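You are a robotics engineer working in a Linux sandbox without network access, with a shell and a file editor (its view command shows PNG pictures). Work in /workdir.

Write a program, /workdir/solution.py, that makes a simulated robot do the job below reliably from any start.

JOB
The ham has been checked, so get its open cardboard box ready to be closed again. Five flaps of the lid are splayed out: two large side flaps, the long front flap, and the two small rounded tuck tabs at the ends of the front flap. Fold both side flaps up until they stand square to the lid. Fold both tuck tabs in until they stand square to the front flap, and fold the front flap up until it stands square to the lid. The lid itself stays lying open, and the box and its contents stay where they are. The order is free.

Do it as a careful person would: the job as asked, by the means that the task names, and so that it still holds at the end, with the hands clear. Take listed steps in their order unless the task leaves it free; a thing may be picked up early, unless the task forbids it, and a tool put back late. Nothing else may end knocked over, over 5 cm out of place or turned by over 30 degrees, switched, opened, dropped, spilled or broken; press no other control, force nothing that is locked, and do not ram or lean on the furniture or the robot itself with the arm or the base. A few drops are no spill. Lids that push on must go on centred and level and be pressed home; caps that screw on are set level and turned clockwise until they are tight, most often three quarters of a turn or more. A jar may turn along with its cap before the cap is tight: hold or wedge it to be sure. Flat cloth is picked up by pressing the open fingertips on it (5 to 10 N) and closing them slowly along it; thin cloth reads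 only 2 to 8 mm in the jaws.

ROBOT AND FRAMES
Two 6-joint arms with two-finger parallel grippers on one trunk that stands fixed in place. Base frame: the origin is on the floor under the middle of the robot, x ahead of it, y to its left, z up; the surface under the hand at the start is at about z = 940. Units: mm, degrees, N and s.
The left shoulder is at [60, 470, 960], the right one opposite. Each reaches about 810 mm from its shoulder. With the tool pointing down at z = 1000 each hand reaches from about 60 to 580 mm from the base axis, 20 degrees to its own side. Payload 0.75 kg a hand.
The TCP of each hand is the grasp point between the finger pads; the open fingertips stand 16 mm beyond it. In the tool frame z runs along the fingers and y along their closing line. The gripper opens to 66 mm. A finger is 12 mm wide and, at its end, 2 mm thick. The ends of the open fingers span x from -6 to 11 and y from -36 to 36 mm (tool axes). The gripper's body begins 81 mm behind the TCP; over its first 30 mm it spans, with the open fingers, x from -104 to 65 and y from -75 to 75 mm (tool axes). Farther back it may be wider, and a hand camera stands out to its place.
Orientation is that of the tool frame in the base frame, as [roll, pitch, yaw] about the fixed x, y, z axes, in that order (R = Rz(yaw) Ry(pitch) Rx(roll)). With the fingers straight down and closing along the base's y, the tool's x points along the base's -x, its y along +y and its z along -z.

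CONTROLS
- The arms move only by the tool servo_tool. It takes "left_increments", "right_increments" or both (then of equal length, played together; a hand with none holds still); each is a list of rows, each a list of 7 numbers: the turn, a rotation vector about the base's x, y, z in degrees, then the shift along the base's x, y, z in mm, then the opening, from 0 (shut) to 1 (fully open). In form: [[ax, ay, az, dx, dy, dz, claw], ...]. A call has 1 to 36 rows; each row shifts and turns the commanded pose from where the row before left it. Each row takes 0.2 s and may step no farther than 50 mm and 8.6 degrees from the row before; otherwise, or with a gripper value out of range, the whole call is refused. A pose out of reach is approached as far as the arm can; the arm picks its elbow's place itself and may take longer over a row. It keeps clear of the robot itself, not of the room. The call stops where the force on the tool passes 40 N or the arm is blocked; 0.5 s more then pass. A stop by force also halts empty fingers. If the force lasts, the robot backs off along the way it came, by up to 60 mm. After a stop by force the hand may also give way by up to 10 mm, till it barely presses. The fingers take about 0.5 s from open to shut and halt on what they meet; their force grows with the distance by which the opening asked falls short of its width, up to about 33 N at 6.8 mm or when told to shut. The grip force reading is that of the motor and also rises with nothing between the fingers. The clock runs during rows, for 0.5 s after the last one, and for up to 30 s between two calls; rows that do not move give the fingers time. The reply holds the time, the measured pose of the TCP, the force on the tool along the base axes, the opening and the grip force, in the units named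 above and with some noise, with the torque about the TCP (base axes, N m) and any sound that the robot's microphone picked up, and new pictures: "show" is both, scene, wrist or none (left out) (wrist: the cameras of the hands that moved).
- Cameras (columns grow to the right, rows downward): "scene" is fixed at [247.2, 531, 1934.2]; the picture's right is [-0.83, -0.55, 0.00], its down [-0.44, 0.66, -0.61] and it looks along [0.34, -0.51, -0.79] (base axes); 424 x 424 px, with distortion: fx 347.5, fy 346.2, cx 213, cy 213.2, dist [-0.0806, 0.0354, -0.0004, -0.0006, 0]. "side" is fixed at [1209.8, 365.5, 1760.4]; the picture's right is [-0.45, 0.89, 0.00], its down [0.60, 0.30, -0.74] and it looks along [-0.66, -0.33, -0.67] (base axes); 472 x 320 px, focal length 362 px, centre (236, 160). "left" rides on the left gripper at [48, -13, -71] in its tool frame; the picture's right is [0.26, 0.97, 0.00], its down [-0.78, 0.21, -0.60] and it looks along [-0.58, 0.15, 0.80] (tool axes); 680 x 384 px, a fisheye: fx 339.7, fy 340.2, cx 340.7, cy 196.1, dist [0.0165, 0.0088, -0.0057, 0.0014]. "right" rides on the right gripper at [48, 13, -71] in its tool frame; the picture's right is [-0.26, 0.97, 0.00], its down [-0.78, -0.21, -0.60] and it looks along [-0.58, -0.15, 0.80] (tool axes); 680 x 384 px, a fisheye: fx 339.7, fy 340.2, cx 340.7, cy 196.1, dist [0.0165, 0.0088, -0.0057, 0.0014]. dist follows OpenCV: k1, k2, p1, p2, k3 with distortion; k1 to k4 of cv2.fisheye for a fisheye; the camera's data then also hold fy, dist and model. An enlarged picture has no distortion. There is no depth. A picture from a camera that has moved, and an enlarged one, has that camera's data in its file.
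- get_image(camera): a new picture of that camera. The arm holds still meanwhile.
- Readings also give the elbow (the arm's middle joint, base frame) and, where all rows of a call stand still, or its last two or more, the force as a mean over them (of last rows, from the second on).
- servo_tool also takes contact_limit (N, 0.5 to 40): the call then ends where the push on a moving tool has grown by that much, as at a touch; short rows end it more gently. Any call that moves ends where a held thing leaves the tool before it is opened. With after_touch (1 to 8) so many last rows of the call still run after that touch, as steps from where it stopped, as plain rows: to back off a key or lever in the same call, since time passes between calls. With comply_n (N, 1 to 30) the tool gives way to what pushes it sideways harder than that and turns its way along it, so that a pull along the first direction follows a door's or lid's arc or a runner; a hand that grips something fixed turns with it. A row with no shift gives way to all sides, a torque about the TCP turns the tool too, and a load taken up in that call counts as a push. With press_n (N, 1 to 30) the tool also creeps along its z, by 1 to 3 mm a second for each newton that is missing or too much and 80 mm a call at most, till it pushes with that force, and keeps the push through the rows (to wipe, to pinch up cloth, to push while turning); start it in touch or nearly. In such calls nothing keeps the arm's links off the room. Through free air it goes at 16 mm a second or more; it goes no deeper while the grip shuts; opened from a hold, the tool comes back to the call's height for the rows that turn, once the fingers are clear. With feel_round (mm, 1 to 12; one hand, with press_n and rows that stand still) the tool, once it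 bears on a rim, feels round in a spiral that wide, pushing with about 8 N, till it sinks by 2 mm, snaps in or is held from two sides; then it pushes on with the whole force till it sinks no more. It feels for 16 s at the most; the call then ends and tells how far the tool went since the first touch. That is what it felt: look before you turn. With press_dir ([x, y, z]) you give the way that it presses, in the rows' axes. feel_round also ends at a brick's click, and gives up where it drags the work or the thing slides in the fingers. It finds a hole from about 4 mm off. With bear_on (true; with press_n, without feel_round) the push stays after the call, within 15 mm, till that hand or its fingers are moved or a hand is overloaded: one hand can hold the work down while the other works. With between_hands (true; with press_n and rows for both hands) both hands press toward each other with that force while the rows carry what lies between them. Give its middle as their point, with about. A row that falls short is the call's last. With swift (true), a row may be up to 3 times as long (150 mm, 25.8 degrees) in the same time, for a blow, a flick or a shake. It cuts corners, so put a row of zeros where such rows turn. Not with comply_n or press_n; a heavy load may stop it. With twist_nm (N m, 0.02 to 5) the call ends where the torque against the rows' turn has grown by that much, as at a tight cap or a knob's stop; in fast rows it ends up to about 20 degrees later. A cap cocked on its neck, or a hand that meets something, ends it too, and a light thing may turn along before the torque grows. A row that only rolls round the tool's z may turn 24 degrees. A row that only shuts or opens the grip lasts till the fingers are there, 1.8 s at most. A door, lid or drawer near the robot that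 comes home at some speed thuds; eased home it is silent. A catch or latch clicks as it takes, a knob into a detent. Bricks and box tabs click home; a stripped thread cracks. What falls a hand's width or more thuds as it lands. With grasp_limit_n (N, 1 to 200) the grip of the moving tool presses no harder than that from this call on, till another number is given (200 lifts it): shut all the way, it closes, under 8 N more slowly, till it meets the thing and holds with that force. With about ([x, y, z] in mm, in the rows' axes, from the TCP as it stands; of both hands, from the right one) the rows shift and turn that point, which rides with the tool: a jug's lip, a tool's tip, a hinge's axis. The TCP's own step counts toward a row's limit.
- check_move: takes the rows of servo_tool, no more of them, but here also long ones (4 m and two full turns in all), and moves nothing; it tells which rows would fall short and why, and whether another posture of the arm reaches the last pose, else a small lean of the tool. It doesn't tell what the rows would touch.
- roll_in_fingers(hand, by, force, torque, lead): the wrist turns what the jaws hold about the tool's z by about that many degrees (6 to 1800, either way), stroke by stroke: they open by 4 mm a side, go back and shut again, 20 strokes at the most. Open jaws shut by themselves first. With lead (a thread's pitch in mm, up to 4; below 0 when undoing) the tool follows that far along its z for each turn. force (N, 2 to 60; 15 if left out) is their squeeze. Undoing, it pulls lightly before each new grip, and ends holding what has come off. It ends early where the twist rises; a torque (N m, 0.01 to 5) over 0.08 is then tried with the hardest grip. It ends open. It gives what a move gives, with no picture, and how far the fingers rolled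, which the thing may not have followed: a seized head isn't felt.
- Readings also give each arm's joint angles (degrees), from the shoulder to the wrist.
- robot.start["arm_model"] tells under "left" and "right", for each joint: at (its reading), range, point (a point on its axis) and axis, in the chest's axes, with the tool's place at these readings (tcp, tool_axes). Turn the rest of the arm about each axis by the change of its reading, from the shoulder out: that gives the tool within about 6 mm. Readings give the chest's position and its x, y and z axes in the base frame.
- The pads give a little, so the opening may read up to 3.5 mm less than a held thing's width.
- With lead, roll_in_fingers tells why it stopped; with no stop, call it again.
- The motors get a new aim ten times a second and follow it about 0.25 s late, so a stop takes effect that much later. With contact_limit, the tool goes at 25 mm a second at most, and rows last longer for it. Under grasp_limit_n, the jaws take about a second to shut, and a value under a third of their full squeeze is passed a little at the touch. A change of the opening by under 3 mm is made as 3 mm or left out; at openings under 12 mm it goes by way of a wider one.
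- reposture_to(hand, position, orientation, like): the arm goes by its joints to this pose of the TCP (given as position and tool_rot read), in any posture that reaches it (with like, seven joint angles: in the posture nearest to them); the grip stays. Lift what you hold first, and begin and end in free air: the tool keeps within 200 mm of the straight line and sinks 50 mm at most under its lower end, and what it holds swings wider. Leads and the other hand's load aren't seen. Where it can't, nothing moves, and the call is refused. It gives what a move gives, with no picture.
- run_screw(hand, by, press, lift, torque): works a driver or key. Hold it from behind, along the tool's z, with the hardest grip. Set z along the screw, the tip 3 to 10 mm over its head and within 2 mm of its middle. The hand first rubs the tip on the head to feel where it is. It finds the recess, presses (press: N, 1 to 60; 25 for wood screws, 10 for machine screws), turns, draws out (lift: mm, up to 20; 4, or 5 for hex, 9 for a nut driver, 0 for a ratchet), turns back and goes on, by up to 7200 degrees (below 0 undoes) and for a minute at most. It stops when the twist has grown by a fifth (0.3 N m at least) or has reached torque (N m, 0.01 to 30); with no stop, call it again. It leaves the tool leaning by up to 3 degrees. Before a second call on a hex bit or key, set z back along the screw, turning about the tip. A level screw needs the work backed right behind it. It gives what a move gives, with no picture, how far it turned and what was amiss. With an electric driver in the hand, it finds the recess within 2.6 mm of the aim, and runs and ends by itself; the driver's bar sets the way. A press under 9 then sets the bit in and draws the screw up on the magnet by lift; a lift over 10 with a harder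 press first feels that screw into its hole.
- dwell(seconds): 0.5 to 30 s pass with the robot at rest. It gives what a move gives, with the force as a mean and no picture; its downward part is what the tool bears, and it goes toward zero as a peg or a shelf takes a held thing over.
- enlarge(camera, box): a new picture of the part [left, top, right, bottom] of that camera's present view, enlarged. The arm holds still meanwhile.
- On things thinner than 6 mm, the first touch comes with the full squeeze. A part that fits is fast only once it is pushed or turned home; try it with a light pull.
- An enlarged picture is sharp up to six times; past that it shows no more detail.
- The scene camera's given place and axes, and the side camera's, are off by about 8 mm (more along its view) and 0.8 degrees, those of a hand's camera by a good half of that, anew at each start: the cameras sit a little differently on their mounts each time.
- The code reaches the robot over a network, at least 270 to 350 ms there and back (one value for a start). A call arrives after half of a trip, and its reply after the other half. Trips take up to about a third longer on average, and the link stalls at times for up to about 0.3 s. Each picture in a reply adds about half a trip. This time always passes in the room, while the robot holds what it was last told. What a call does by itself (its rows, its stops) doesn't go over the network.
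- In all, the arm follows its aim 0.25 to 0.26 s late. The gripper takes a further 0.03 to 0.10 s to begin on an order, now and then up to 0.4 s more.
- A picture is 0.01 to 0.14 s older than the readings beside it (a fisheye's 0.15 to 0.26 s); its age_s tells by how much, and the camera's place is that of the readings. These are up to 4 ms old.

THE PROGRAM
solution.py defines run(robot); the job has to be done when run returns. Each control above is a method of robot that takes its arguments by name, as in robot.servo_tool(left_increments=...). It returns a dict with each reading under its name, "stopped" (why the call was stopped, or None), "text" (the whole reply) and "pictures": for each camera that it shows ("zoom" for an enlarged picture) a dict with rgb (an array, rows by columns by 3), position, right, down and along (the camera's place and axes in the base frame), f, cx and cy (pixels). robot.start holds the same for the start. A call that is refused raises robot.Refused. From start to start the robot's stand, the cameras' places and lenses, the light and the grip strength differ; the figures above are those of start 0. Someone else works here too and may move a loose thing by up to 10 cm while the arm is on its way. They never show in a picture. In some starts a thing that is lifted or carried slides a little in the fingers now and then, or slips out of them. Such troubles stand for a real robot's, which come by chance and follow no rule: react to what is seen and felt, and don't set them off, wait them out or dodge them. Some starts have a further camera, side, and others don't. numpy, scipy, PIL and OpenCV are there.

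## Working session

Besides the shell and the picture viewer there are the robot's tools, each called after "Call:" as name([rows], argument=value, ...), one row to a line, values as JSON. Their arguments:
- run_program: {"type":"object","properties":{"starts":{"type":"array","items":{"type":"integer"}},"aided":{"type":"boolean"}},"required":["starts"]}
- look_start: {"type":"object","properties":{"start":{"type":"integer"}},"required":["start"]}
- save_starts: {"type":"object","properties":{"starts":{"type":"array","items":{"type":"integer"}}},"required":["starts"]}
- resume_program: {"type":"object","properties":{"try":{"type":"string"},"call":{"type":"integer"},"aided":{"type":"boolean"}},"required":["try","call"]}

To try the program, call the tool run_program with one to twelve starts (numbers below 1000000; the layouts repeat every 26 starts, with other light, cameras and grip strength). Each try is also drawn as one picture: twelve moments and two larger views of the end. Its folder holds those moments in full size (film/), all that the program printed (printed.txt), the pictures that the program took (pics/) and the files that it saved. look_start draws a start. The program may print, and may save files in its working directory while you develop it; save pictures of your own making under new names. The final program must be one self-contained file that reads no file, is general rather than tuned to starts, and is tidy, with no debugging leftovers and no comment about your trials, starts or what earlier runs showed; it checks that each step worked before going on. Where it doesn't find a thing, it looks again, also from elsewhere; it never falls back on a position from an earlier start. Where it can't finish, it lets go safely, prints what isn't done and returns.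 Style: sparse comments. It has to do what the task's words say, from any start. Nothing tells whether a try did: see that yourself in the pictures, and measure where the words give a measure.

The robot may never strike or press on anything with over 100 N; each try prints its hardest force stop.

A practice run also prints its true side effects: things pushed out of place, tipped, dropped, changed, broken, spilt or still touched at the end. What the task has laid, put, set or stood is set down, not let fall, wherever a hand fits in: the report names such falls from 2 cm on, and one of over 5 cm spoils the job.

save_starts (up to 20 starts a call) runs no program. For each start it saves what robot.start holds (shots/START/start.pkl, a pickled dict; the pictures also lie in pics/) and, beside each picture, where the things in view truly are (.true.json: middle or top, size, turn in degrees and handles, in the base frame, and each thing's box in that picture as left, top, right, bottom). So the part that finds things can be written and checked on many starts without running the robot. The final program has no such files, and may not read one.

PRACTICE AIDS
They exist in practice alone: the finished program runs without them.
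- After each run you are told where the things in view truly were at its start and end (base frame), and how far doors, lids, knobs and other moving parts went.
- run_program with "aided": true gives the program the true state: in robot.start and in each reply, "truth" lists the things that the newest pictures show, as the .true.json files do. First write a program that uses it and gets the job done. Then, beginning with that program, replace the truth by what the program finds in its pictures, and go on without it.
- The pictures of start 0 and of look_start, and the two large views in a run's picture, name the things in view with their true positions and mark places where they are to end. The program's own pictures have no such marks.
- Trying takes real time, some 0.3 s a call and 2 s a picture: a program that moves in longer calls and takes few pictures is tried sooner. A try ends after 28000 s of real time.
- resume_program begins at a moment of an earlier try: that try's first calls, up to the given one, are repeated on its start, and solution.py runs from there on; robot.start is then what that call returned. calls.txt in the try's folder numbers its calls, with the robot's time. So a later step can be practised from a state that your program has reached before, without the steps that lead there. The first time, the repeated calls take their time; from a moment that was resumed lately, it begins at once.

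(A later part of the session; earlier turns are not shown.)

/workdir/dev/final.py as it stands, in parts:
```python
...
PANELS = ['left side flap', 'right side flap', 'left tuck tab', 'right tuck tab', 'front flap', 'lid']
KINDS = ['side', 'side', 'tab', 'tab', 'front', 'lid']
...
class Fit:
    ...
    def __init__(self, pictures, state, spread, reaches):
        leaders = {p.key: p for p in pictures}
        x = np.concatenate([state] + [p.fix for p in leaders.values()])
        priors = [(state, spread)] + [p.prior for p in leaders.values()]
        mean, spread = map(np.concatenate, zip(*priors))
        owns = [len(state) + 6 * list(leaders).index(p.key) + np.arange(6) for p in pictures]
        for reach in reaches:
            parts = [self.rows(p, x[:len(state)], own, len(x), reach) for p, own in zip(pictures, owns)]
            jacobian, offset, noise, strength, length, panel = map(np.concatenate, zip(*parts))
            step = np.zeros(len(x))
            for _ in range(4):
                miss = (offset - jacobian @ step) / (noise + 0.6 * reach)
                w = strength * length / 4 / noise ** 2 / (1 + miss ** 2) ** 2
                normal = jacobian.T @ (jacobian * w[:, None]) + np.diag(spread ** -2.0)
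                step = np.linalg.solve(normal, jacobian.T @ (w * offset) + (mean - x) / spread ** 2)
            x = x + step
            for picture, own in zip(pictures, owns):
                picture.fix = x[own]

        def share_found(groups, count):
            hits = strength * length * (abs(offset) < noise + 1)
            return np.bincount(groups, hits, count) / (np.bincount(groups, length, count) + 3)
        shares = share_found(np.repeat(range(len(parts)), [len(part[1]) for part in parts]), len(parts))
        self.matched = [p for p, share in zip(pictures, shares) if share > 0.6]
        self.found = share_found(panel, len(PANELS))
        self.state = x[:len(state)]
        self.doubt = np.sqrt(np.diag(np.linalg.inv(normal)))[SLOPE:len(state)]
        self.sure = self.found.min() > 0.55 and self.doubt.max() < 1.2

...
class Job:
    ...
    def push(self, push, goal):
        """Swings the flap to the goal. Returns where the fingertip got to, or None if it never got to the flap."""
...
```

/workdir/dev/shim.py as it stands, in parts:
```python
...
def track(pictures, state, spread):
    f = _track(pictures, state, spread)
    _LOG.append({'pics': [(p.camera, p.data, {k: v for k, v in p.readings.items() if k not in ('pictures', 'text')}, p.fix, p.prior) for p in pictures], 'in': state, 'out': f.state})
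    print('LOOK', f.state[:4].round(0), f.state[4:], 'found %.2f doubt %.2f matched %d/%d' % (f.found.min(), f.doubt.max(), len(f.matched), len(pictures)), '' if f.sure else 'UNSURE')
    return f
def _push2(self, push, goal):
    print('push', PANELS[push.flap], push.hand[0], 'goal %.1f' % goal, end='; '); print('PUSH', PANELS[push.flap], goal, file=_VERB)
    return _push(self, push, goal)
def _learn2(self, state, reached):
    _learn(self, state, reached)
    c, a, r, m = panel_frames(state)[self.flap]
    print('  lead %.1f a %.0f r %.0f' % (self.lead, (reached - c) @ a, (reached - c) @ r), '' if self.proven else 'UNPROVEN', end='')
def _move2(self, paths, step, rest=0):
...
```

```bash
cd /workdir && sed -i 's/self.found.min() > 0.55/self.found.min() > 0.6/' dev/final.py && python - <<'E'
s=open('/workdir/dev/shim.py').read()
s=s.replace("print('LOOK', f.state[:4].round(0), f.state[4:], 'found %.2f doubt %.2f matched %d/%d'","print('LOOK', f.state[4:], 'f %.2f d %.2f m %d/%d'")
s=s.replace("print('push', PANELS[push.flap], push.hand[0], 'goal %.1f' % goal, end='; ')","print(' ', KINDS[push.flap], push.hand[0], '>%.1f' % goal, end='; ')")
s=s.replace("""print('  lead %.1f a %.0f r %.0f' % (self.lead, (reached - c) @ a, (reached - c) @ r)""","""print('  lead %.1f r %.0f' % (self.lead, (reached - c) @ r)""")
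open('/workdir/dev/shim.py','w').write(s)
E
cat dev/final.py dev/shim.py > solution.py
```

```text
(no output)
```

Call:
run_program(starts=[208,209,215,236])

```text
start 208: the program ran to its end; ended at 311 s after 177 calls; force stops 0; side effects: none; picture: runs/018_start208/film.png
truly, at the start (base frame, mm): near side flap middle [762.0, 353.0, 1071.0], turned to 60.1 degrees (shut 0.0, open 80.0); far side flap middle [762.0, -353.0, 1071.0], turned to 60.1 degrees (shut 0.0, open 80.0); near tuck tab middle [561.0, 353.0, 1023.0], turned to 60.0 degrees (shut 0.0, open 80.0); far tuck tab middle [561.0, -353.0, 1023.0], turned to 60.0 degrees (shut 0.0, open 80.0); front flap middle [552.0, 0.0, 999.0], turned to 20.8 degrees (shut 90.0, open 21.0)
truly, at the end (base frame, mm): near side flap middle [753.0, 298.0, 1100.0], turned to -0.7 degrees (shut 0.0, open 80.0); far side flap middle [753.0, -299.0, 1100.0], turned to -0.0 degrees (shut 0.0, open 80.0); near tuck tab middle [648.0, 310.0, 1063.0], turned to -0.7 degrees (shut 0.0, open 80.0); far tuck tab middle [648.0, -309.0, 1063.0], turned to -1.7 degrees (shut 0.0, open 80.0); front flap middle [599.0, 0.0, 1056.0], turned to 90.3 degrees (shut 90.0, open 21.0)
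truly, parts that move: near side flap turns from 0 (shut) to 80 (open) degrees: 60.1 at the start, -0.7 to 60.1 on the way, -0.7 at the end; far side flap turns from 0 (shut) to 80 (open) degrees: 60.1 at the start, -0 to 60.3 on the way, -0 at the end; near tuck tab turns from 0 (shut) to 80 (open) degrees: 60 at the start, -0.7 to 60.3 on the way, -0.7 at the end; far tuck tab turns from 0 (shut) to 80 (open) degrees: 60 at the start, -1.7 to 60.3 on the way, -1.7 at the end; front flap turns from 90 (shut) to 21 (open) degrees: 20.8 at the start, 20.7 to 90.3 on the way, 90.3 at the end; box lid turns from 0 (shut) to 197 (open) degrees: 196.8 at the start, 195.6 to 197.2 on the way, 197.1 at the end
LOOK [16.8 60.3 60.1 59.9 59.6 69.2] f 0.88 d 0.40 m 8/8 
  side l >18.0;   side r >18.0; LOOK [16.2 19.6 20.7 60.3 60.  69.2] f 0.86 d 0.41 m 8/8 
  lead 2.2 r 99   lead 4.0 r 95   side l >0.6;   side r >0.6; LOOK [16.2 -1.3  0.2 60.4 60.1 69.4] f 0.84 d 0.40 m 8/8 
  lead -0.7 r 91   lead 3.6 r 89   front l >38.0; LOOK [15.7 -1.2  0.2 60.1 60.3 44.6] f 0.89 d 0.34 m 8/8 
  lead -0.2 r 84   front l >14.9; LOOK [16.2 -1.2  0.4 59.8 60.1 15.9] f 0.90 d 0.33 m 8/8 
  lead 4.2 r 88   front l >0.0; LOOK [16.9 -1.2  0.4 59.9 60.1 -1. ] f 0.88 d 0.34 m 8/8 
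  lead 3.4 r 102   tab l >18.0;   tab r >18.0; LOOK [16.9 -1.1  0.4 19.1 21.5 -1. ] f 0.89 d 0.28 m 8/8 
  lead 1.9 r 83   lead 4.9 r 82   tab l >1.2;   tab r >1.2; LOOK [16.9 -1.3  0.4 -0.7 -1.3 -1. ] f 0.80 d 0.32 m 8/8 
  lead -1.1 r 83   lead 2.0 r 84 All five flaps stand square and the lid lies open.

start 209: the program ran to its end; ended at 301 s after 171 calls; force stops 5, the hardest at 40 N; side effects: none; picture: runs/018_start209/film.png
truly, at the start (base frame, mm): near side flap middle [762.0, 303.0, 1071.0], turned to 60.1 degrees (shut 0.0, open 80.0); far side flap middle [762.0, -403.0, 1071.0], turned to 60.1 degrees (shut 0.0, open 80.0); near tuck tab middle [561.0, 303.0, 1023.0], turned to 60.0 degrees (shut 0.0, open 80.0); far tuck tab middle [561.0, -403.0, 1023.0], turned to 60.0 degrees (shut 0.0, open 80.0); front flap middle [552.0, -50.0, 999.0], turned to 20.8 degrees (shut 90.0, open 21.0)
truly, at the end (base frame, mm): near side flap middle [754.0, 249.0, 1102.0], turned to 0.1 degrees (shut 0.0, open 80.0); far side flap middle [754.0, -349.0, 1102.0], turned to -0.3 degrees (shut 0.0, open 80.0); near tuck tab middle [648.0, 260.0, 1067.0], turned to 0.0 degrees (shut 0.0, open 80.0); far tuck tab middle [648.0, -360.0, 1067.0], turned to -0.1 degrees (shut 0.0, open 80.0); front flap middle [599.0, -50.0, 1061.0], turned to 90.7 degrees (shut 90.0, open 21.0)
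truly, parts that move: near side flap turns from 0 (shut) to 80 (open) degrees: 60.1 at the start, 0.1 to 60.1 on the way, 0.1 at the end; far side flap turns from 0 (shut) to 80 (open) degrees: 60.1 at the start, -0.3 to 60.2 on the way, -0.3 at the end; near tuck tab turns from 0 (shut) to 80 (open) degrees: 60 at the start, 0 to 60.3 on the way, 0 at the end; far tuck tab turns from 0 (shut) to 80 (open) degrees: 60 at the start, -0.1 to 60.3 on the way, -0.1 at the end; front flap turns from 90 (shut) to 21 (open) degrees: 20.8 at the start, 20.8 to 90.7 on the way, 90.7 at the end; box lid turns from 0 (shut) to 197 (open) degrees: 196.8 at the start, 195.1 to 196.8 on the way, 196.2 at the end
LOOK [17.1 60.5 60.2 60.1 59.9 69.4] f 0.77 d 0.34 m 8/8 
  side l >18.0;   side r >18.0; LOOK [15.7 20.3 18.1 59.9 60.  69.5] f 0.87 d 0.33 m 8/8 
  lead 2.8 r 93   lead -1.5 r 98   side l >0.6;   side r >0.6; LOOK [15.7 -0.3 -0.1 60.2 60.3 69.6] f 0.87 d 0.33 m 8/8 
  lead 1.4 r 99   lead -1.9 r 94   front r >38.0; LOOK [15.7 -0.1 -0.  60.1 60.2 42.2] f 0.83 d 0.32 m 8/8 
  lead -2.9 r 82   front r >14.1; LOOK [16.2 -0.1  0.1 60.  60.2 13.7] f 0.88 d 0.30 m 8/8 
  lead 1.3 r 89   front r >0.0; LOOK [16.7 -0.2  0.2 60.1 60.3 -1.2] f 0.88 d 0.32 m 8/8 
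  lead 0.9 r 104   tab l >18.0;   tab r >18.0; LOOK [16.6 -0.3  0.  18.6 15.9 -1.1] f 0.88 d 0.29 m 8/8 
  lead 1.4 r 85   lead -2.7 r 85   tab l >1.2;   tab r >1.2; STOP 295.3 stopped in row 5 (right hand): the force on the tool passed its limit at 40 N (the readings are from after the stop); the commanded pose is now the measured one
STOP 296.5 stopped in row 2 (right hand): the force on the tool passed its limit at 40 N (the readings are from after the stop); the commanded pose is now the measured one
Not done: the right hand is blocked. Still to fold: nothing.
STOP 297.9 stopped in row 2 (right hand): the force on the tool passed its limit at 40 N (the readings are from after the stop); the commanded pose is now the measured one
STOP 299.9 stopped in row 2 (right hand): the force on the tool passed its limit at 40 N (the readings are from after the stop); the commanded pose is now the measured one
STOP 301.1 stopped in row 1 (right hand): the force on the tool passed its limit at 40 N (the readings are from after the stop); the commanded pose is now the measured one

start 215: the program ran to its end; ended at 316 s after 179 calls; force stops 0; side effects: none; picture: runs/018_start215/film.png
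truly, at the start (base frame, mm): near side flap middle [762.0, 303.0, 1071.0], turned to 60.1 degrees (shut 0.0, open 80.0); far side flap middle [762.0, -403.0, 1071.0], turned to 60.1 degrees (shut 0.0, open 80.0); near tuck tab middle [561.0, 303.0, 1023.0], turned to 60.0 degrees (shut 0.0, open 80.0); far tuck tab middle [561.0, -403.0, 1023.0], turned to 60.0 degrees (shut 0.0, open 80.0); front flap middle [552.0, -50.0, 999.0], turned to 20.8 degrees (shut 90.0, open 21.0)
truly, at the end (base frame, mm): near side flap middle [754.0, 250.0, 1103.0], turned to 0.5 degrees (shut 0.0, open 80.0); far side flap middle [754.0, -349.0, 1103.0], turned to -0.4 degrees (shut 0.0, open 80.0); near tuck tab middle [648.0, 260.0, 1068.0], turned to -0.4 degrees (shut 0.0, open 80.0); far tuck tab middle [648.0, -360.0, 1068.0], turned to -0.7 degrees (shut 0.0, open 80.0); front flap middle [599.0, -50.0, 1062.0], turned to 90.6 degrees (shut 90.0, open 21.0)
truly, parts that move: near side flap turns from 0 (shut) to 80 (open) degrees: 60.1 at the start, 0.5 to 60.1 on the way, 0.5 at the end; far side flap turns from 0 (shut) to 80 (open) degrees: 60.1 at the start, -0.4 to 60.2 on the way, -0.4 at the end; near tuck tab turns from 0 (shut) to 80 (open) degrees: 60 at the start, -0.4 to 60.3 on the way, -0.4 at the end; far tuck tab turns from 0 (shut) to 80 (open) degrees: 60 at the start, -0.7 to 60.3 on the way, -0.7 at the end; front flap turns from 90 (shut) to 21 (open) degrees: 20.8 at the start, 20.8 to 90.6 on the way, 90.6 at the end; box lid turns from 0 (shut) to 197 (open) degrees: 196.8 at the start, 194.8 to 196.8 on the way, 196.1 at the end
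LOOK [16.7 60.5 60.1 60.1 59.7 69.5] f 0.81 d 0.36 m 8/8 
  side l >18.0;   side r >18.0; LOOK [15.3 21.1 21.5 60.  59.7 69.6] f 0.87 d 0.34 m 8/8 
  lead 3.0 r 91   lead 3.8 r 92   side l >0.6;   side r >0.6; LOOK [15.2  0.  -0.4 60.1 60.  69.7] f 0.86 d 0.34 m 8/8 
  lead 2.0 r 103   lead 3.1 r 87   front r >38.0; LOOK [14.9  0.1 -0.5 60.2 60.5 42.7] f 0.87 d 0.31 m 8/8 
  lead -2.8 r 86   front r >14.2; LOOK [15.8  0.1 -0.6 60.1 60.2 11.8] f 0.87 d 0.32 m 8/8 
  lead 0.1 r 90   front r >0.0; LOOK [16.1  0.1 -0.6 60.2 60.3 -0.7] f 0.87 d 0.31 m 8/8 
  lead -0.3 r 106   tab l >18.0;   tab r >18.0; LOOK [16.   0.1 -0.7 19.2 19.7 -0.6] f 0.87 d 0.25 m 8/8 
  lead 2.6 r 84   lead 2.7 r 82   tab l >1.2;   tab r >1.2; LOOK [16.   0.  -0.7 -0.2 -0.4 -0.7] f 0.87 d 0.27 m 8/8 
  lead 1.6 r 83   lead 0.8 r 84 All five flaps stand square and the lid lies open.

start 236: the program ran to its end; ended at 319 s after 175 calls; force stops 0; side effects: none; picture: runs/018_start236/film.png
truly, at the start (base frame, mm): near side flap middle [712.0, 353.0, 1071.0], turned to 60.1 degrees (shut 0.0, open 80.0); far side flap middle [712.0, -353.0, 1071.0], turned to 60.1 degrees (shut 0.0, open 80.0); near tuck tab middle [511.0, 353.0, 1023.0], turned to 60.0 degrees (shut 0.0, open 80.0); far tuck tab middle [511.0, -353.0, 1023.0], turned to 60.0 degrees (shut 0.0, open 80.0); front flap middle [502.0, 0.0, 999.0], turned to 20.8 degrees (shut 90.0, open 21.0)
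truly, at the end (base frame, mm): near side flap middle [703.0, 300.0, 1100.0], turned to 1.2 degrees (shut 0.0, open 80.0); far side flap middle [703.0, -299.0, 1100.0], turned to 0.4 degrees (shut 0.0, open 80.0); near tuck tab middle [599.0, 310.0, 1063.0], turned to -0.9 degrees (shut 0.0, open 80.0); far tuck tab middle [599.0, -310.0, 1063.0], turned to -0.1 degrees (shut 0.0, open 80.0); front flap middle [550.0, 0.0, 1056.0], turned to 91.1 degrees (shut 90.0, open 21.0)
truly, parts that move: near side flap turns from 0 (shut) to 80 (open) degrees: 60.1 at the start, 1.2 to 60.1 on the way, 1.2 at the end; far side flap turns from 0 (shut) to 80 (open) degrees: 60.1 at the start, 0.4 to 60.2 on the way, 0.4 at the end; near tuck tab turns from 0 (shut) to 80 (open) degrees: 60 at the start, -0.9 to 60.3 on the way, -0.9 at the end; far tuck tab turns from 0 (shut) to 80 (open) degrees: 60 at the start, -0.1 to 60.3 on the way, -0.1 at the end; front flap turns from 90 (shut) to 21 (open) degrees: 20.8 at the start, 20.8 to 91.1 on the way, 91.1 at the end; box lid turns from 0 (shut) to 197 (open) degrees: 196.8 at the start, 195.8 to 197.2 on the way, 197.1 at the end
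LOOK [16.6 60.3 59.6 59.7 59.2 69.9] f 0.83 d 0.45 m 8/8 
  side l >18.0;   side r >18.0; LOOK [16.  20.2 18.8 59.8 59.8 70. ] f 0.85 d 0.43 m 8/8 
  lead 3.5 r 96   lead 1.7 r 96   side l >0.6;   side r >0.6; LOOK [15.9  0.4  0.7 60.  59.7 70.4] f 0.88 d 0.43 m 8/8 
  lead 3.1 r 89   lead 1.5 r 90   front r >38.0; LOOK [15.4  0.6  0.7 60.1 60.2 43.5] f 0.85 d 0.32 m 8/8 
  lead -2.1 r 88   front r >14.5; LOOK [15.9  0.6  0.6 59.9 60.2 14.5] f 0.80 d 0.31 m 8/8 
  lead 2.3 r 87   front r >0.0; LOOK [16.6  0.4  0.6 60.  60.5 -1.1] f 0.89 d 0.31 m 8/8 
  lead 1.6 r 103   tab l >18.0;   tab r >18.0; LOOK [16.6  0.4  0.6 22.4 18.9 -1.2] f 0.87 d 0.28 m 8/8 
  lead 6.0 r 84   lead 1.2 r 84   tab l >1.2;   tab r >1.2; LOOK [16.5  0.2  0.7 -1.   0.  -1.2] f 0.86 d 0.29 m 8/8 
  lead 2.3 r 84   lead -0.7 r 83 All five flaps stand square and the lid lies open.
```

```bash
cd /workdir && ls && cat dev/final.py
```

```text
dev
pics
runs
shots
solution.py
start0
tmp
"""Folds the five flaps of an open cardboard box's lid square by pushing each round its crease with a fingertip.

A model of the lid is fitted to the edges in the pictures before and after every push.
"""
from collections import namedtuple
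from itertools import product

import cv2
import numpy as np
from scipy.spatial.transform import Rotation

HANDS = {'left': 1, 'right': -1}
PANELS = ['left side flap', 'right side flap', 'left tuck tab', 'right tuck tab', 'front flap', 'lid']
KINDS = ['side', 'side', 'tab', 'tab', 'front', 'lid']
SIDES, TABS, FRONT, LID = (0, 1), (2, 3), 4, 5

# The card's state: the middle of the lid's hinge, the box's yaw, the lid's slope, the five flaps' angles.
# A flap's angle is 0 where it stands square and positive where it splays out.
PLACE, SLOPE, ANGLE = slice(0, 4), 4, 5
SPLAYED = np.array([0, 0, 1085, 0, 16.8, 60, 60, 60, 60, 69])
ROUGH, KNOWN = (30, 30, 10, 5), (1, 1, 1, 0.1)  # spreads of the place
THICKNESS, LID_DEPTH, SIDE_CREASE, TAB_CREASE = 3.0, 312.3, 299.0, 310.5
INSETS = np.array([0, 0, 0, 0, 1.2, 0.5])  # of each panel's middle plane from its crease
OUTLINES = {  # along and across the crease
    'side': np.array([(12, 0), (42, 119.5), (54, 127.4), (275.5, 127.5), (283.4, 121.3), (303.6, 0)]),
    'tab': np.array([(8, 0), (9, 109), (15.7, 115.2), (35, 111.6), (56.2, 104.4), (74, 94.6),
                     (90.3, 82), (105, 66), (117.5, 45.8), (125, 24), (127.6, 0)]),
    'front': np.array([(-310, 0), (-310, 131.3), (310, 131.3), (310, 0)]),
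    'lid': np.array([(0, -300), (0, 300), (311.7, 300), (311.7, -300)]),
}

# A stroke folds in (way 1) or out (-1), with the fingertip at a station along the crease and a radius from it.
# It slides toward the crease by so many mm a degree, which keeps the lid down under the rising front flap.
# The fingers' lean and skew are given for the flap square and splayed.
Stroke = namedtuple('Stroke', 'way station radius slide lean skew target')
STROKES = {
    'side in': Stroke(1, 76, 100, 0, (32, 2), (38, 25), 0.6),
    'side out': Stroke(-1, 100, 108, 0, (0, 0), (40, 40), 0),
    'tab in': Stroke(1, 52, 84, 0, (115, 78), (-38, -38), 1.2),
    'front up': Stroke(1, 200, 112, 1, (-5, -25), (-5, -5), 38),
    'front in': Stroke(1, 200, 112, 1, (35, -40), (-5, -5), 0),
    'front out': Stroke(-1, 220, 110, 0, (-22, -22), (-15, -15), 0),
}
# The left hand's place from the middle of the front crease, and its z and x axes; the right hand mirrors it.
HOVER = ((-75, 385, 210), (0.5, -0.22, -0.84), (-0.1, 1, 0))
USUAL_VIEWS = [((-120, 310, 205), (0.52, -0.15, -0.84), (-1, 0.5, 0)), HOVER]
OTHER_VIEWS = [((-170, 400, 215), (0.6, -0.3, -0.74), (-0.6, 1, 0)),
               ((-40, 480, 190), (0.4, -0.45, -0.8), (0.2, 1, 0))]
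SURVEY = ((330, 420, 1270), (0.2, -0.15, -0.95), (-1, 0.6, 0))  # from the base's origin
SHOULDER, WRIST, REACH = np.array([60, 470, 960]), 200, 580

SHORT, OVER, LID_LIFT = 2.2, -3.0, 2.5  # degrees from which a flap or the lid is worked on again
TOLERANCE = 5.0
STILL = [0, 0, 0, 0, 0, 0, 1]


class Unfinished(Exception):
    pass


def unit(v):
    v = np.asarray(v, float)
    return v / (np.linalg.norm(v, axis=-1, keepdims=True) + 1e-9)


def dot(a, b):
    return (a * b).sum(-1)


def rotation(vector):
    return cv2.Rodrigues(np.radians(vector))[0]


def changed(state, index, value):
    state = state.copy()
    state[index] = value
    return state


def tool_pose(readings, hand):
    turn = Rotation.from_euler('xyz', readings[hand + '_tool_rot'], degrees=True)
    return np.array(readings[hand + '_position'], float), turn.as_matrix()


# ---- The card ----

def lid_frame(state):
    """The middle of the front crease, and the lid's axes: toward the box, to the left, out of its inner face."""
    y, s = np.radians(state[3:5])
    u = np.array([np.cos(y) * np.cos(s), np.sin(y) * np.cos(s), np.sin(s)])
    v = np.array([-np.sin(y), np.cos(y), 0])
    n = np.array([-np.cos(y) * np.sin(s), -np.sin(y) * np.sin(s), np.cos(s)])
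    return state[:3] - LID_DEPTH * u, np.array([u, v, n])


def panel_frames(state):
    """For each panel: a point of its crease, the crease's way, the way across the panel, its inner normal."""
    def flap(point, along, out, up, angle):
        s, c = np.sin(np.radians(angle)), np.cos(np.radians(angle))
        return [point, along, out * s + up * c, up * s - out * c]
    origin, (u, v, n) = lid_frame(state)
    angles = state[ANGLE:]
    front = flap(origin, v, -u, n, angles[FRONT])
    sides = [flap(origin + s * SIDE_CREASE * v, u, s * v, n, angles[k]) for s, k in zip((1, -1), SIDES)]
    tabs = [flap(origin + s * TAB_CREASE * v, front[2], s * v, front[3], angles[k]) for s, k in zip((1, -1), TABS)]
    return np.array(sides + tabs + [front, [origin, u, v, n]])


def edge_samples(spacing=7.0):
    """Rows of: panel, place (2), outward normal (2), the panel it is creased to or -1."""
    rows = []
    for panel, kind in enumerate(KINDS):
        corners = OUTLINES[kind]
        for i, (a, b) in enumerate(zip(corners, np.roll(corners, -1, 0))):
            if (panel == FRONT and i in (0, 2)) or (panel == LID and i != 2):
                continue  # these creases are sampled with the panel that hangs on them
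            parent = (FRONT if panel in TABS else LID) if i == len(corners) - 1 else -1
            n = max(1, round(np.linalg.norm(b - a) / spacing))
            tx, ty = unit(b - a)
            rows += [(panel, *(a + (b - a) * (j + 0.5) / n), -ty, tx, parent) for j in range(n)]
    return np.array(rows)


def half_planes(corners):
    normals = unit(np.roll(corners, -1, 0) - corners)[:, ::-1] * (-1, 1)
    return normals, dot(normals, corners)


SAMPLES = edge_samples()
OWNER, PARENT = SAMPLES[:, 0].astype(int), SAMPLES[:, 5].astype(int)
BORDERS = [half_planes(OUTLINES[kind]) for kind in KINDS]


def edge_points(frames, eye, which):
    """Where the samples' edges show from the eye, their tangents, their outward normals, half the rim that shows."""
    row, f, parent = SAMPLES[which], frames[OWNER[which]], PARENT[which]
    point = f[:, 0] + f[:, 1] * row[:, 1:2] + f[:, 2] * row[:, 2:3]
    outward = f[:, 1] * row[:, 3:4] + f[:, 2] * row[:, 4:5]
    tangent = f[:, 1] * row[:, 4:5] - f[:, 2] * row[:, 3:4]
    sight = unit(eye - point)
    facing, rim = dot(sight, f[:, 3]), dot(sight, outward)
    cut = f[:, 3] * (THICKNESS / 2 * np.sign(facing) * (rim < 0) + INSETS[OWNER[which]])[:, None]
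    other = frames[parent, 3]
    inside = np.where((facing > 0) & (dot(sight, other) > 0), 1, -0.6)
    crease = (f[:, 3] + other) * (THICKNESS / 2 * inside / (1 + dot(f[:, 3], other)))[:, None]
    point = point + np.where(parent[:, None] < 0, cut, crease)
    return point, tangent, outward, THICKNESS / 2 * np.where(parent < 0, np.maximum(rim, 0), 0.6)


def card_depths(frames, eye, points):
    """For each panel and point: how far beyond the point its line of sight meets the panel, or nan."""
    depths = np.full((len(PANELS), len(points)), np.nan)
    rays = points - eye
    for k, ((origin, along, across, normal), (normals, limits)) in enumerate(zip(frames, BORDERS)):
        t = (origin - eye) @ normal / (rays @ normal + 1e-9)
        hit = (eye - origin + rays * t[:, None]) @ np.array([along, across]).T
        on = (t > 0) & (hit @ normals.T < limits).all(1)
        depths[k, on] = t[on] - 1
    return depths * np.linalg.norm(rays, axis=1)


# ---- Seeing ----

class Picture:
    """A picture whose camera's pose is corrected by a fix: a turn (degrees) and a shift (mm)."""

    def __init__(self, data, camera, readings, fix, spread):
        self.data, self.camera, self.readings = data, camera, readings
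        self.axes = np.array([data['right'], data['down'], data['along']], float)
        self.height, self.width = data['rgb'].shape[:2]
        r, g, b = np.moveaxis(np.log(data['rgb'].astype(np.float32) + 15), 2, 0)
        cardness = np.clip(np.minimum(2 * g - r - b, r - b - 0.15), -0.2, 0.4)
        self.planes, self.slopes = np.dstack([(r + g + b) / 3, cardness]), {}
        self.fix, self.prior = fix, (fix, np.repeat(spread, 3))
        self.key = self if camera in HANDS else camera  # pictures of a fixed camera share their fix
        self.free = self.free_of_robot()

    def project(self, points, nudge=0):
        d, fix = self.data, self.fix + nudge
        q = (points - d['position'] - fix[3:]) @ rotation(fix[:3]) @ self.axes.T
        if d.get('model') == 'fisheye':
            r = np.hypot(q[..., 0], q[..., 1]) + 1e-9
            t = np.minimum(np.arctan2(r, q[..., 2]), 1.5)
            xy = q[..., :2] * (t * np.polyval([*d['dist'][3::-1], 1], t * t) / r)[..., None]
        else:
            xy = q[..., :2] / np.maximum(q[..., 2:], 1)
            if 'dist' in d:
                k1, k2, _, _, k3 = d['dist']
                xy = xy * np.polyval([k3, k2, k1, 1], np.minimum(dot(xy, xy), 1.5))[..., None]
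        return xy * (d['f'], d.get('fy', d['f'])) + (d['cx'], d['cy'])

    def free_of_robot(self):
        free = np.zeros((self.height, self.width), np.uint8)
        free[3:-3, 3:-3] = 1
        for hand in HANDS:
            tcp, tool = tool_pose(self.readings, hand)
            if hand == self.camera:
                for s in (1, -1):
                    tip = [(x, s * y, 18) for x in (-8, 12) for y in (30, 38)]
                    root = [(x, s * y, -52) for x in (-32, 32) for y in (31, 58)]
                    corners = self.project(tcp + np.array(tip + root) @ tool.T, -self.fix)
                    cv2.fillConvexPoly(free, cv2.convexHull(np.int32(corners)), 0)
                continue
            wrist = tcp - WRIST * tool[:, 2]
            for a, b, radius in ((tcp, tcp - 80 * tool[:, 2], 55), (tcp - 90 * tool[:, 2], wrist, 85),
                                 (wrist, np.array(self.readings[hand + '_elbow']), 50)):
                for centre in np.linspace(a, b, 8):
                    ray = centre - self.data['position']
                    if ray @ self.axes[2] > 150:
                        size = self.data['f'] * radius / np.linalg.norm(ray)
                        cv2.circle(free, tuple(map(int, self.project(centre))), int(size), 0, -1)
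        return free

    def shows(self, px):
        x, y = np.int32(np.clip(px, 0, (self.width - 1, self.height - 1))).T
        return self.free[y, x].T > 0

    def contrast(self, px, normal, blur):
        """The steps in brightness and in cardness across edges with these normals."""
        if not px.size:
            return np.zeros(px.shape)
        if blur not in self.slopes:
            soft = cv2.GaussianBlur(self.planes, (0, 0), blur)
            self.slopes[blur] = np.dstack(np.gradient(soft, axis=(1, 0))) * np.float32(2.5 * np.hypot(blur, 1))
        flat = np.float32(px).reshape(-1, px.shape[-2], 2)
        g = cv2.remap(self.slopes[blur], flat, None, cv2.INTER_LINEAR).reshape(*px.shape[:-1], 4)
        return g[..., :2] * normal[..., :1] + g[..., 2:] * normal[..., 1:]


class Edges:
    """The card's edges that should show in a picture."""

    def __init__(self, picture, state, panels=range(len(PANELS))):
        self.picture = picture
        frames, eye = panel_frames(state), picture.data['position'] + picture.fix[3:]
        which = np.flatnonzero(np.isin(OWNER, panels))
        point, tangent, outward, rim = edge_points(frames, eye, which)
        px = picture.project(point)
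        depths = card_depths(frames, eye, point)
        depths[OWNER[which], np.arange(len(which))] = np.nan
        seen = picture.shows(px) & ~(depths < -5).any(0)
        self.which, point, tangent, outward, rim, self.px = (a[seen] for a in (which, point, tangent, outward, rim, px))
        aside = unit(np.cross(point - eye, tangent))
        aside *= np.where(dot(aside, outward) < 0, -1, 1)[:, None]
        step, move = (picture.project(point + way) - self.px for way in (tangent, aside))
        self.normal = unit(step)[:, ::-1] * (1, -1)
        self.normal *= np.sign(dot(self.normal, move))[:, None]
        self.point, self.rim = point, rim * dot(self.normal, move)
        self.length = np.minimum(np.linalg.norm(step, axis=1), 1)
        self.outer = np.isnan(card_depths(frames, eye, point + 5 * aside)).all(0)

    def evidence(self, px, blur):
        """How much the picture speaks for an edge at each of these places, from 0 to 1."""
        light, card = np.moveaxis(self.picture.contrast(px, self.normal, blur), -1, 0)
        inner = light ** 2 / (light ** 2 + 0.08 ** 2)
        outer = 0.3 * inner + 0.7 * np.tanh(np.maximum(-card, 0) / 0.1)
        return np.where(self.outer, outer, 0.6 * inner) * self.picture.shows(px)

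    def measure(self, reach):
        """The nearest strong edge along each normal: its distance in px, and its strength from 0 to 1."""
        offsets = np.arange(-2 * reach - 3, 2 * reach + 3.1, 0.5)
        normal, outer, rim = self.normal[:, None], self.outer[:, None], self.rim[:, None]
        across = self.px[:, None] + offsets[:, None] * normal
        steps = [self.picture.contrast(across + t * normal[..., ::-1] * (1, -1), normal, 0.7)
                 for t in (-3, -1.5, 0, 1.5, 3)]
        light, card = np.moveaxis(np.mean(steps, 0), -1, 0)
        energy = light ** 2 * np.where(outer & (card > 0), 0.15, 1) + outer * (2 * np.minimum(card, 0)) ** 2
        peak = offsets[(energy ** 0.5 * np.exp(-0.5 * (offsets / (reach + rim)) ** 2)).argmax(1)]
        for _ in range(2):
            weight = energy * np.exp(-0.5 * ((offsets - peak[:, None]) / (1.2 + rim)) ** 2) + 1e-12
            peak = weight @ offsets / weight.sum(1)
        power = weight.max(1)
        return peak, power / (power + 0.06 ** 2)


class Fit:
    """Robust least squares over the card's state and the pictures' fixes."""

    def __init__(self, pictures, state, spread, reaches):
        leaders = {p.key: p for p in pictures}
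        x = np.concatenate([state] + [p.fix for p in leaders.values()])
        priors = [(state, spread)] + [p.prior for p in leaders.values()]
        mean, spread = map(np.concatenate, zip(*priors))
        owns = [len(state) + 6 * list(leaders).index(p.key) + np.arange(6) for p in pictures]
        for reach in reaches:
            parts = [self.rows(p, x[:len(state)], own, len(x), reach) for p, own in zip(pictures, owns)]
            jacobian, offset, noise, strength, length, panel = map(np.concatenate, zip(*parts))
            step = np.zeros(len(x))
            for _ in range(4):
                miss = (offset - jacobian @ step) / (noise + 0.6 * reach)
                w = strength * length / 4 / noise ** 2 / (1 + miss ** 2) ** 2
                normal = jacobian.T @ (jacobian * w[:, None]) + np.diag(spread ** -2.0)
                step = np.linalg.solve(normal, jacobian.T @ (w * offset) + (mean - x) / spread ** 2)
            x = x + step
            for picture, own in zip(pictures, owns):
                picture.fix = x[own]

        def share_found(groups, count):
< truncated lines 307-389 >
...mera's mount."""

    SPREAD = np.array([1, 1, 1, 1, 2, 2, 2] + [8] * 3 + [0.45] * 3 + [4.5] * 3)

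    def __init__(self, hand, model):
        self.hand, self.model = hand, model
        self.error = np.zeros(len(self.SPREAD))

    def effects(self, readings, point):
        """The turn and the shift of a point on the hand for a unit of each error."""
        turn, origin = np.array(readings['chest axes']).T, np.array(readings['chest position'], float)
        columns = []
        for at, on, axis, angle in zip(self.model['at'], self.model['point'], self.model['axis'],
                                       readings[self.hand + '_joint angles']):
            pivot, axis = origin + turn @ on, turn @ unit(axis)
            columns.append(np.r_[axis, np.radians(np.cross(axis, point - pivot))])
            joint = rotation(axis * (angle - at))
            turn, origin = joint @ turn, pivot + joint @ (origin - pivot)
        tool = tool_pose(readings, self.hand)[1]
        return np.c_[np.array(columns).T, np.eye(6)[:, 3:], np.kron(np.eye(2), tool)]

    def pose(self, readings):
        tcp, tool = tool_pose(readings, self.hand)
        fix = self.effects(readings, tcp)[:, :-6] @ self.error[:-6]
        return tcp + fix[3:], rotation(fix[:3]) @ tool

    def camera_fix(self, data, readings):
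        return self.effects(readings, data['position']) @ self.error

    def calibrate(self, pictures):
        weights = np.tile(np.repeat([1 / 0.3, 1 / 2.0], 3), len(pictures))
        a = np.vstack([self.effects(p.readings, p.data['position']) for p in pictures]) * weights[:, None]
        b = np.concatenate([p.fix for p in pictures]) * weights
        self.error = np.linalg.solve(a.T @ a + np.diag(self.SPREAD ** -2.0), a.T @ b)


def view_pose(view, hand, origin=0, yaw=0):
    mirror = np.array([1, HANDS[hand], 1])
    offset, z, x = np.array(view) * mirror @ rotation((0, 0, yaw)).T
    z = unit(z)
    y = unit(np.cross(z, x))
    arm = origin + offset - WRIST * z - SHOULDER * mirror
    return origin + offset - arm * max(0, 1 - REACH / np.linalg.norm(arm)), np.column_stack([np.cross(y, z), y, z])


class Push:
    """The poses in which one fingertip of the open hand bears on a flap near its free edge."""

    def __init__(self, flap, stroke, hand):
        self.flap, self.stroke, self.hand = flap, stroke, hand
        self.sign = stroke.way * HANDS[hand] * (-1 if flap in SIDES else 1)
        self.fingertip = np.array([0, -33 * self.sign, 16])
        self.lead = 0  # how far beyond the flap the fingertip seems to be when it touches
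        self.proven = False

    def contact(self, state, angle):
        """The fingertip's place, the way it pushes and the tool's axes, with the flap at this angle."""
        crease, along, across, inner = panel_frames(changed(state, ANGLE + self.flap, angle))[self.flap]
        if self.flap == FRONT:
            along = along * HANDS[self.hand]
        way, station, radius, slide, *tilts, _ = self.stroke
        lean, skew = (np.radians(np.interp(angle, (0, SPLAYED[ANGLE + self.flap]), tilt)) for tilt in tilts)
        radius -= np.clip(slide * (state[ANGLE + self.flap] - angle), 0, 35)
        normal = inner * way
        down = normal * np.sin(lean) - across * np.cos(lean)
        z = down * np.cos(skew) + along * np.sin(skew)
        if self.flap in TABS:
            y = self.sign * (down * np.sin(skew) - along * np.cos(skew))
        else:
            y = self.sign * (normal * np.cos(lean) + across * np.sin(lean))
        overhang = (OUTLINES[KINDS[self.flap]][:, 1].max() - radius) * np.tan(max(0, -lean))
        tip = crease + along * station + across * radius + normal * (self.lead - THICKNESS / 2 - overhang)
        return tip, normal, np.column_stack([np.cross(y, z), y, z])

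    def pose(self, state, angle, gap=0, back=0):
        tip, normal, tool = self.contact(state, angle)
        return tip - gap * normal - back * tool[:, 2] - tool @ self.fingertip, tool

    def learn(self, state, reached):
        """Takes the lead from where the fingertip got to and where it left the flap."""
        tip, normal, _ = self.contact(state, state[ANGLE + self.flap])
        miss = (reached - tip) @ normal
        self.lead += np.clip(miss, -15, 8)
        self.proven = -15 < miss < 8


def press_pose(state, hand, height):
    """The sides of the open fingers lie across the front flap's top edge, or this high above it."""
    u, _, n = lid_frame(state)[1]
    crease, along, across, _ = panel_frames(state)[FRONT]
    s, c = np.sin(np.radians(32)), np.cos(np.radians(32))
    z, x = u * c - n * s, -u * s - n * c
    edge = crease + along * HANDS[hand] * 200 + across * OUTLINES['front'][:, 1].max()
    return edge + height * n + 12 * z - 16 * x, np.column_stack([x, np.cross(z, x), z])


# ---- The job ----

class Job:
    def __init__(self, robot):
        self.robot, self.readings = robot, robot.start
        self.arms = {hand: Arm(hand, robot.start['arm_model'][hand]) for hand in HANDS}
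        self.fixes = {camera: np.zeros(6) for camera in robot.start['pictures'] if camera not in HANDS}
        self.state, self.calibrated = SPLAYED, False
        self.rest_slope, self.front_hand, self.pushes = None, None, {}

    def pose(self, hand):
        return self.arms[hand].pose(self.readings)

    def view(self, view, hand):
        return view_pose(view, hand, lid_frame(self.state)[0], self.state[3])

    def move(self, paths, step, rest=0):
        """Takes each hand through its poses from where it is measured to be. False if it was stopped."""
        rows = {hand: [] for hand in paths}
        for hand, path in paths.items():
            for (a, tool_a), (b, tool_b) in zip([self.pose(hand)] + path, path):
                turn = Rotation.from_matrix(tool_b @ tool_a.T).as_rotvec(degrees=True)
                count = int(max(np.linalg.norm(b - a) / step, np.linalg.norm(turn) / 7)) + 1
                rows[hand] += [(np.r_[turn, b - a] / count).tolist() + [1]] * count
        total = max(map(len, rows.values())) + rest
        rows = {hand + '_increments': r + [STILL] * (total - len(r)) for hand, r in rows.items()}
        for first in range(0, total, 36):
            self.readings = self.robot.servo_tool(**{name: r[first:first + 36] for name, r in rows.items()})
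            if self.readings['stopped']:
                return False
        return True

    def go(self, paths, step=35, slack=35, rest=0):
        """A move through free air, made up for if it falls short. False if a hand doesn't get there."""
        for _ in range(3):
            if self.move(paths, step, rest) and all(np.linalg.norm(self.pose(hand)[0] - path[-1][0]) < slack
                                                    for hand, path in paths.items()):
                return True
            paths = {hand: path[-1:] for hand, path in paths.items()}
        return False

    def creep(self, hand, point, goal, way):
        """Advances a point of the hand along the way, never backward, till it is level with the goal."""
        for _ in range(7):
            tcp, tool = self.pose(hand)
            gap = (goal - tcp - tool @ point) @ way
            if gap < 0.6 or not self.move({hand: [(tcp + way * min(0.9 * gap, 10), tool)]}, 3, rest=1):
                break

    def withdraw(self, hand, shifts):
        tcp, tool = self.pose(hand)
        if not (self.go({hand: [(tcp + shift, tool) for shift in shifts]}, 25)
                and self.go({hand: [self.view(HOVER, hand)]})):
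            raise Unfinished(f'the {hand} hand is blocked')

    def picture(self, data, camera):
        if camera in HANDS:
            fix, spreads = self.arms[camera].camera_fix(data, self.readings), ((3, 8), (1, 4))
        else:
            fix, spreads = self.fixes[camera], ((0.5, 5), (0.05, 0.7))
        return Picture(data, camera, self.readings, fix, spreads[self.calibrated])

    def photograph(self, camera):
        return self.picture(self.robot.get_image(camera=camera)['pictures'][camera], camera)

    def close_ups(self, camera):
        """Enlarged pictures of the lid's two ends."""
        whole = self.picture(self.robot.start['pictures'][camera], camera)
        origin, axes = lid_frame(self.state)
        for s in (1, -1):
            px = whole.project(origin + np.array(list(product((-130, 320), (180 * s, 420 * s), (0, 135)))) @ axes)
            low, high = np.clip([px.min(0), px.max(0)], 0, (whole.width, whole.height)).astype(int)
            if (high - low).min() > 30:
                reply = self.robot.enlarge(camera=camera, box=[*low.tolist(), *high.tolist()])
                yield self.picture(reply['pictures']['zoom'], camera)

    def overviews(self):
        for camera in self.fixes:
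            yield self.photograph(camera)
        self.go({hand: [view_pose(SURVEY, hand)] for hand in HANDS}, rest=1)
        for camera in [*self.fixes, *HANDS]:
            yield self.photograph(camera)

    def locate(self):
        for picture in self.overviews():
            fit = align([picture], search(picture, self.state))
            if fit.matched:
                self.state = fit.state
                return
        raise Unfinished('the box was not found')

    def calibrate(self, fit):
        by_camera = {camera: [p for p in fit.matched if p.camera == camera] for camera in [*HANDS, *self.fixes]}
        if all(len(by_camera[hand]) > 1 for hand in HANDS):
            for hand in HANDS:
                self.arms[hand].calibrate(by_camera[hand])
            self.fixes = {camera: by_camera[camera][0].fix for camera in self.fixes if by_camera[camera]}
            self.calibrated = True

    def look(self):
        """Measures the card. Where the pictures leave a doubt, seeks it anew and adds other views."""
        for attempt in range(3):
            if attempt:
                self.locate()
            pictures = []
            for view in (OTHER_VIEWS if attempt else []) + USUAL_VIEWS:
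                self.go({hand: [self.view(view, hand)] for hand in HANDS}, rest=1)
                pictures += [self.photograph(hand) for hand in HANDS]
            pictures += [picture for camera in self.fixes for picture in self.close_ups(camera)]
            if self.calibrated:
                fit = track(pictures, self.state, ROUGH if attempt else KNOWN)
            else:
                fit = track(pictures, align(pictures, self.state).state, ROUGH)
                if fit.sure:
                    self.calibrate(fit)
            if fit.sure and self.calibrated:
                self.state = fit.state
                return
        raise Unfinished('the flaps cannot be made out')

    def push(self, push, goal):
        """Swings the flap to the goal. Returns where the fingertip got to, or None if it never got to the flap."""
        state, hand, way = self.state, push.hand, push.stroke.way
        start, reached = state[ANGLE + push.flap], None
        tip, normal, _ = push.contact(state, goal)
        if not (self.go({hand: [push.pose(state, start, 22, 70)]})
                and self.go({hand: [push.pose(state, start, 22, 60)]}, slack=14)):
            self.withdraw(hand, [-20 * self.pose(hand)[1][:, 2]])
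            return None
        arc = [push.pose(state, angle) for angle in np.linspace(start + 10 * way, goal + 4 * way, 7)]
        if (self.move({hand: [push.pose(state, start, 22)]}, 20)
                and self.move({hand: arc[1:4]}, 15) and self.move({hand: arc[4:]}, 15)):
            self.creep(hand, push.fingertip, tip, normal)
            tcp, tool = self.pose(hand)
            reached = tcp + tool @ push.fingertip
            self.state = changed(state, ANGLE + push.flap, goal)
        self.withdraw(hand, [-18 * normal, -18 * normal - 70 * self.pose(hand)[1][:, 2]])
        return reached

    def press_lid(self):
        """Lays the lid down again by the front flap's top edge."""
        hand, lying = self.front_hand, changed(self.state, SLOPE, self.rest_slope)
        up = lid_frame(lying)[1][2]
        path = [press_pose(self.state, hand, 22), press_pose(lying, hand, 22)]
        if (self.go({hand: [press_pose(self.state, hand, 50)]})
                and self.go({hand: [press_pose(self.state, hand, 28)]}, slack=14) and self.move({hand: path}, 8)):
            self.creep(hand, np.zeros(3), press_pose(lying, hand, 0)[0], -up)
        self.withdraw(hand, [45 * up])
        self.look()

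    def lid_lifted(self):
        return self.state[SLOPE] < self.rest_slope - LID_LIFT

    def plan(self, flap):
        """The next push that the flap needs and its goal, or None."""
        angle = self.state[ANGLE + flap]
        name = KINDS[flap] + (' out' if angle < 0 else ' up' if flap == FRONT and angle > 50 else ' in')
        if OVER <= angle <= SHORT or name not in STROKES:
            return None
        hand = self.front_hand if flap == FRONT else PANELS[flap].split()[0]
        push = self.pushes.setdefault((flap, name), Push(flap, STROKES[name], hand))
        # Until a push has shown its lead, it stops well short of square.
        target = push.stroke.target
        return push, target if push.proven or target > TOLERANCE else min(18, angle / 3)

    def fold(self, flaps):
        for _ in range(9):
            if FRONT in flaps and self.lid_lifted() and self.state[ANGLE + FRONT] <= 22:
                self.press_lid()
                continue
            plans = [plan for plan in map(self.plan, flaps) if plan]
            if not plans:
                break
            ends = [(push, self.push(push, goal)) for push, goal in plans]
            self.look()
            for push, reached in ends:
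                if reached is not None:
                    push.learn(self.state, reached)
        self.check(flaps)

    def check(self, flaps):
        faults = [f'the {PANELS[flap]} is {abs(angle):.0f} degrees off square'
                  for flap, angle in enumerate(self.state[ANGLE:]) if flap in flaps and abs(angle) > TOLERANCE]
        if self.state[SLOPE] < self.rest_slope - TOLERANCE:
            faults.append('the lid is not lying down')
        if faults:
            raise Unfinished(', '.join(faults))

    def work(self):
        self.locate()
        self.look()
        self.rest_slope = self.state[SLOPE]
        self.front_hand = 'left' if lid_frame(self.state)[0][1] > 0 else 'right'
        # Sides first: the raised front would be in the hand's way, and the tabs close outside them.
        for flaps in (SIDES, (FRONT,), TABS, (FRONT,)):
            self.fold(flaps)
        self.check((*SIDES, *TABS, FRONT))


def run(robot):
    job = Job(robot)
    try:
        job.work()
        print('All five flaps stand square and the lid lies open.')
    except (Unfinished, robot.Refused) as why:
        left = [PANELS[flap] for flap, angle in enumerate(job.state[ANGLE:]) if abs(angle) > TOLERANCE]
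        print(f'Not done: {why}. Still to fold: {", ".join(left) or "nothing"}.')
    job.go({hand: [tool_pose(robot.start, hand)] for hand in HANDS})
```

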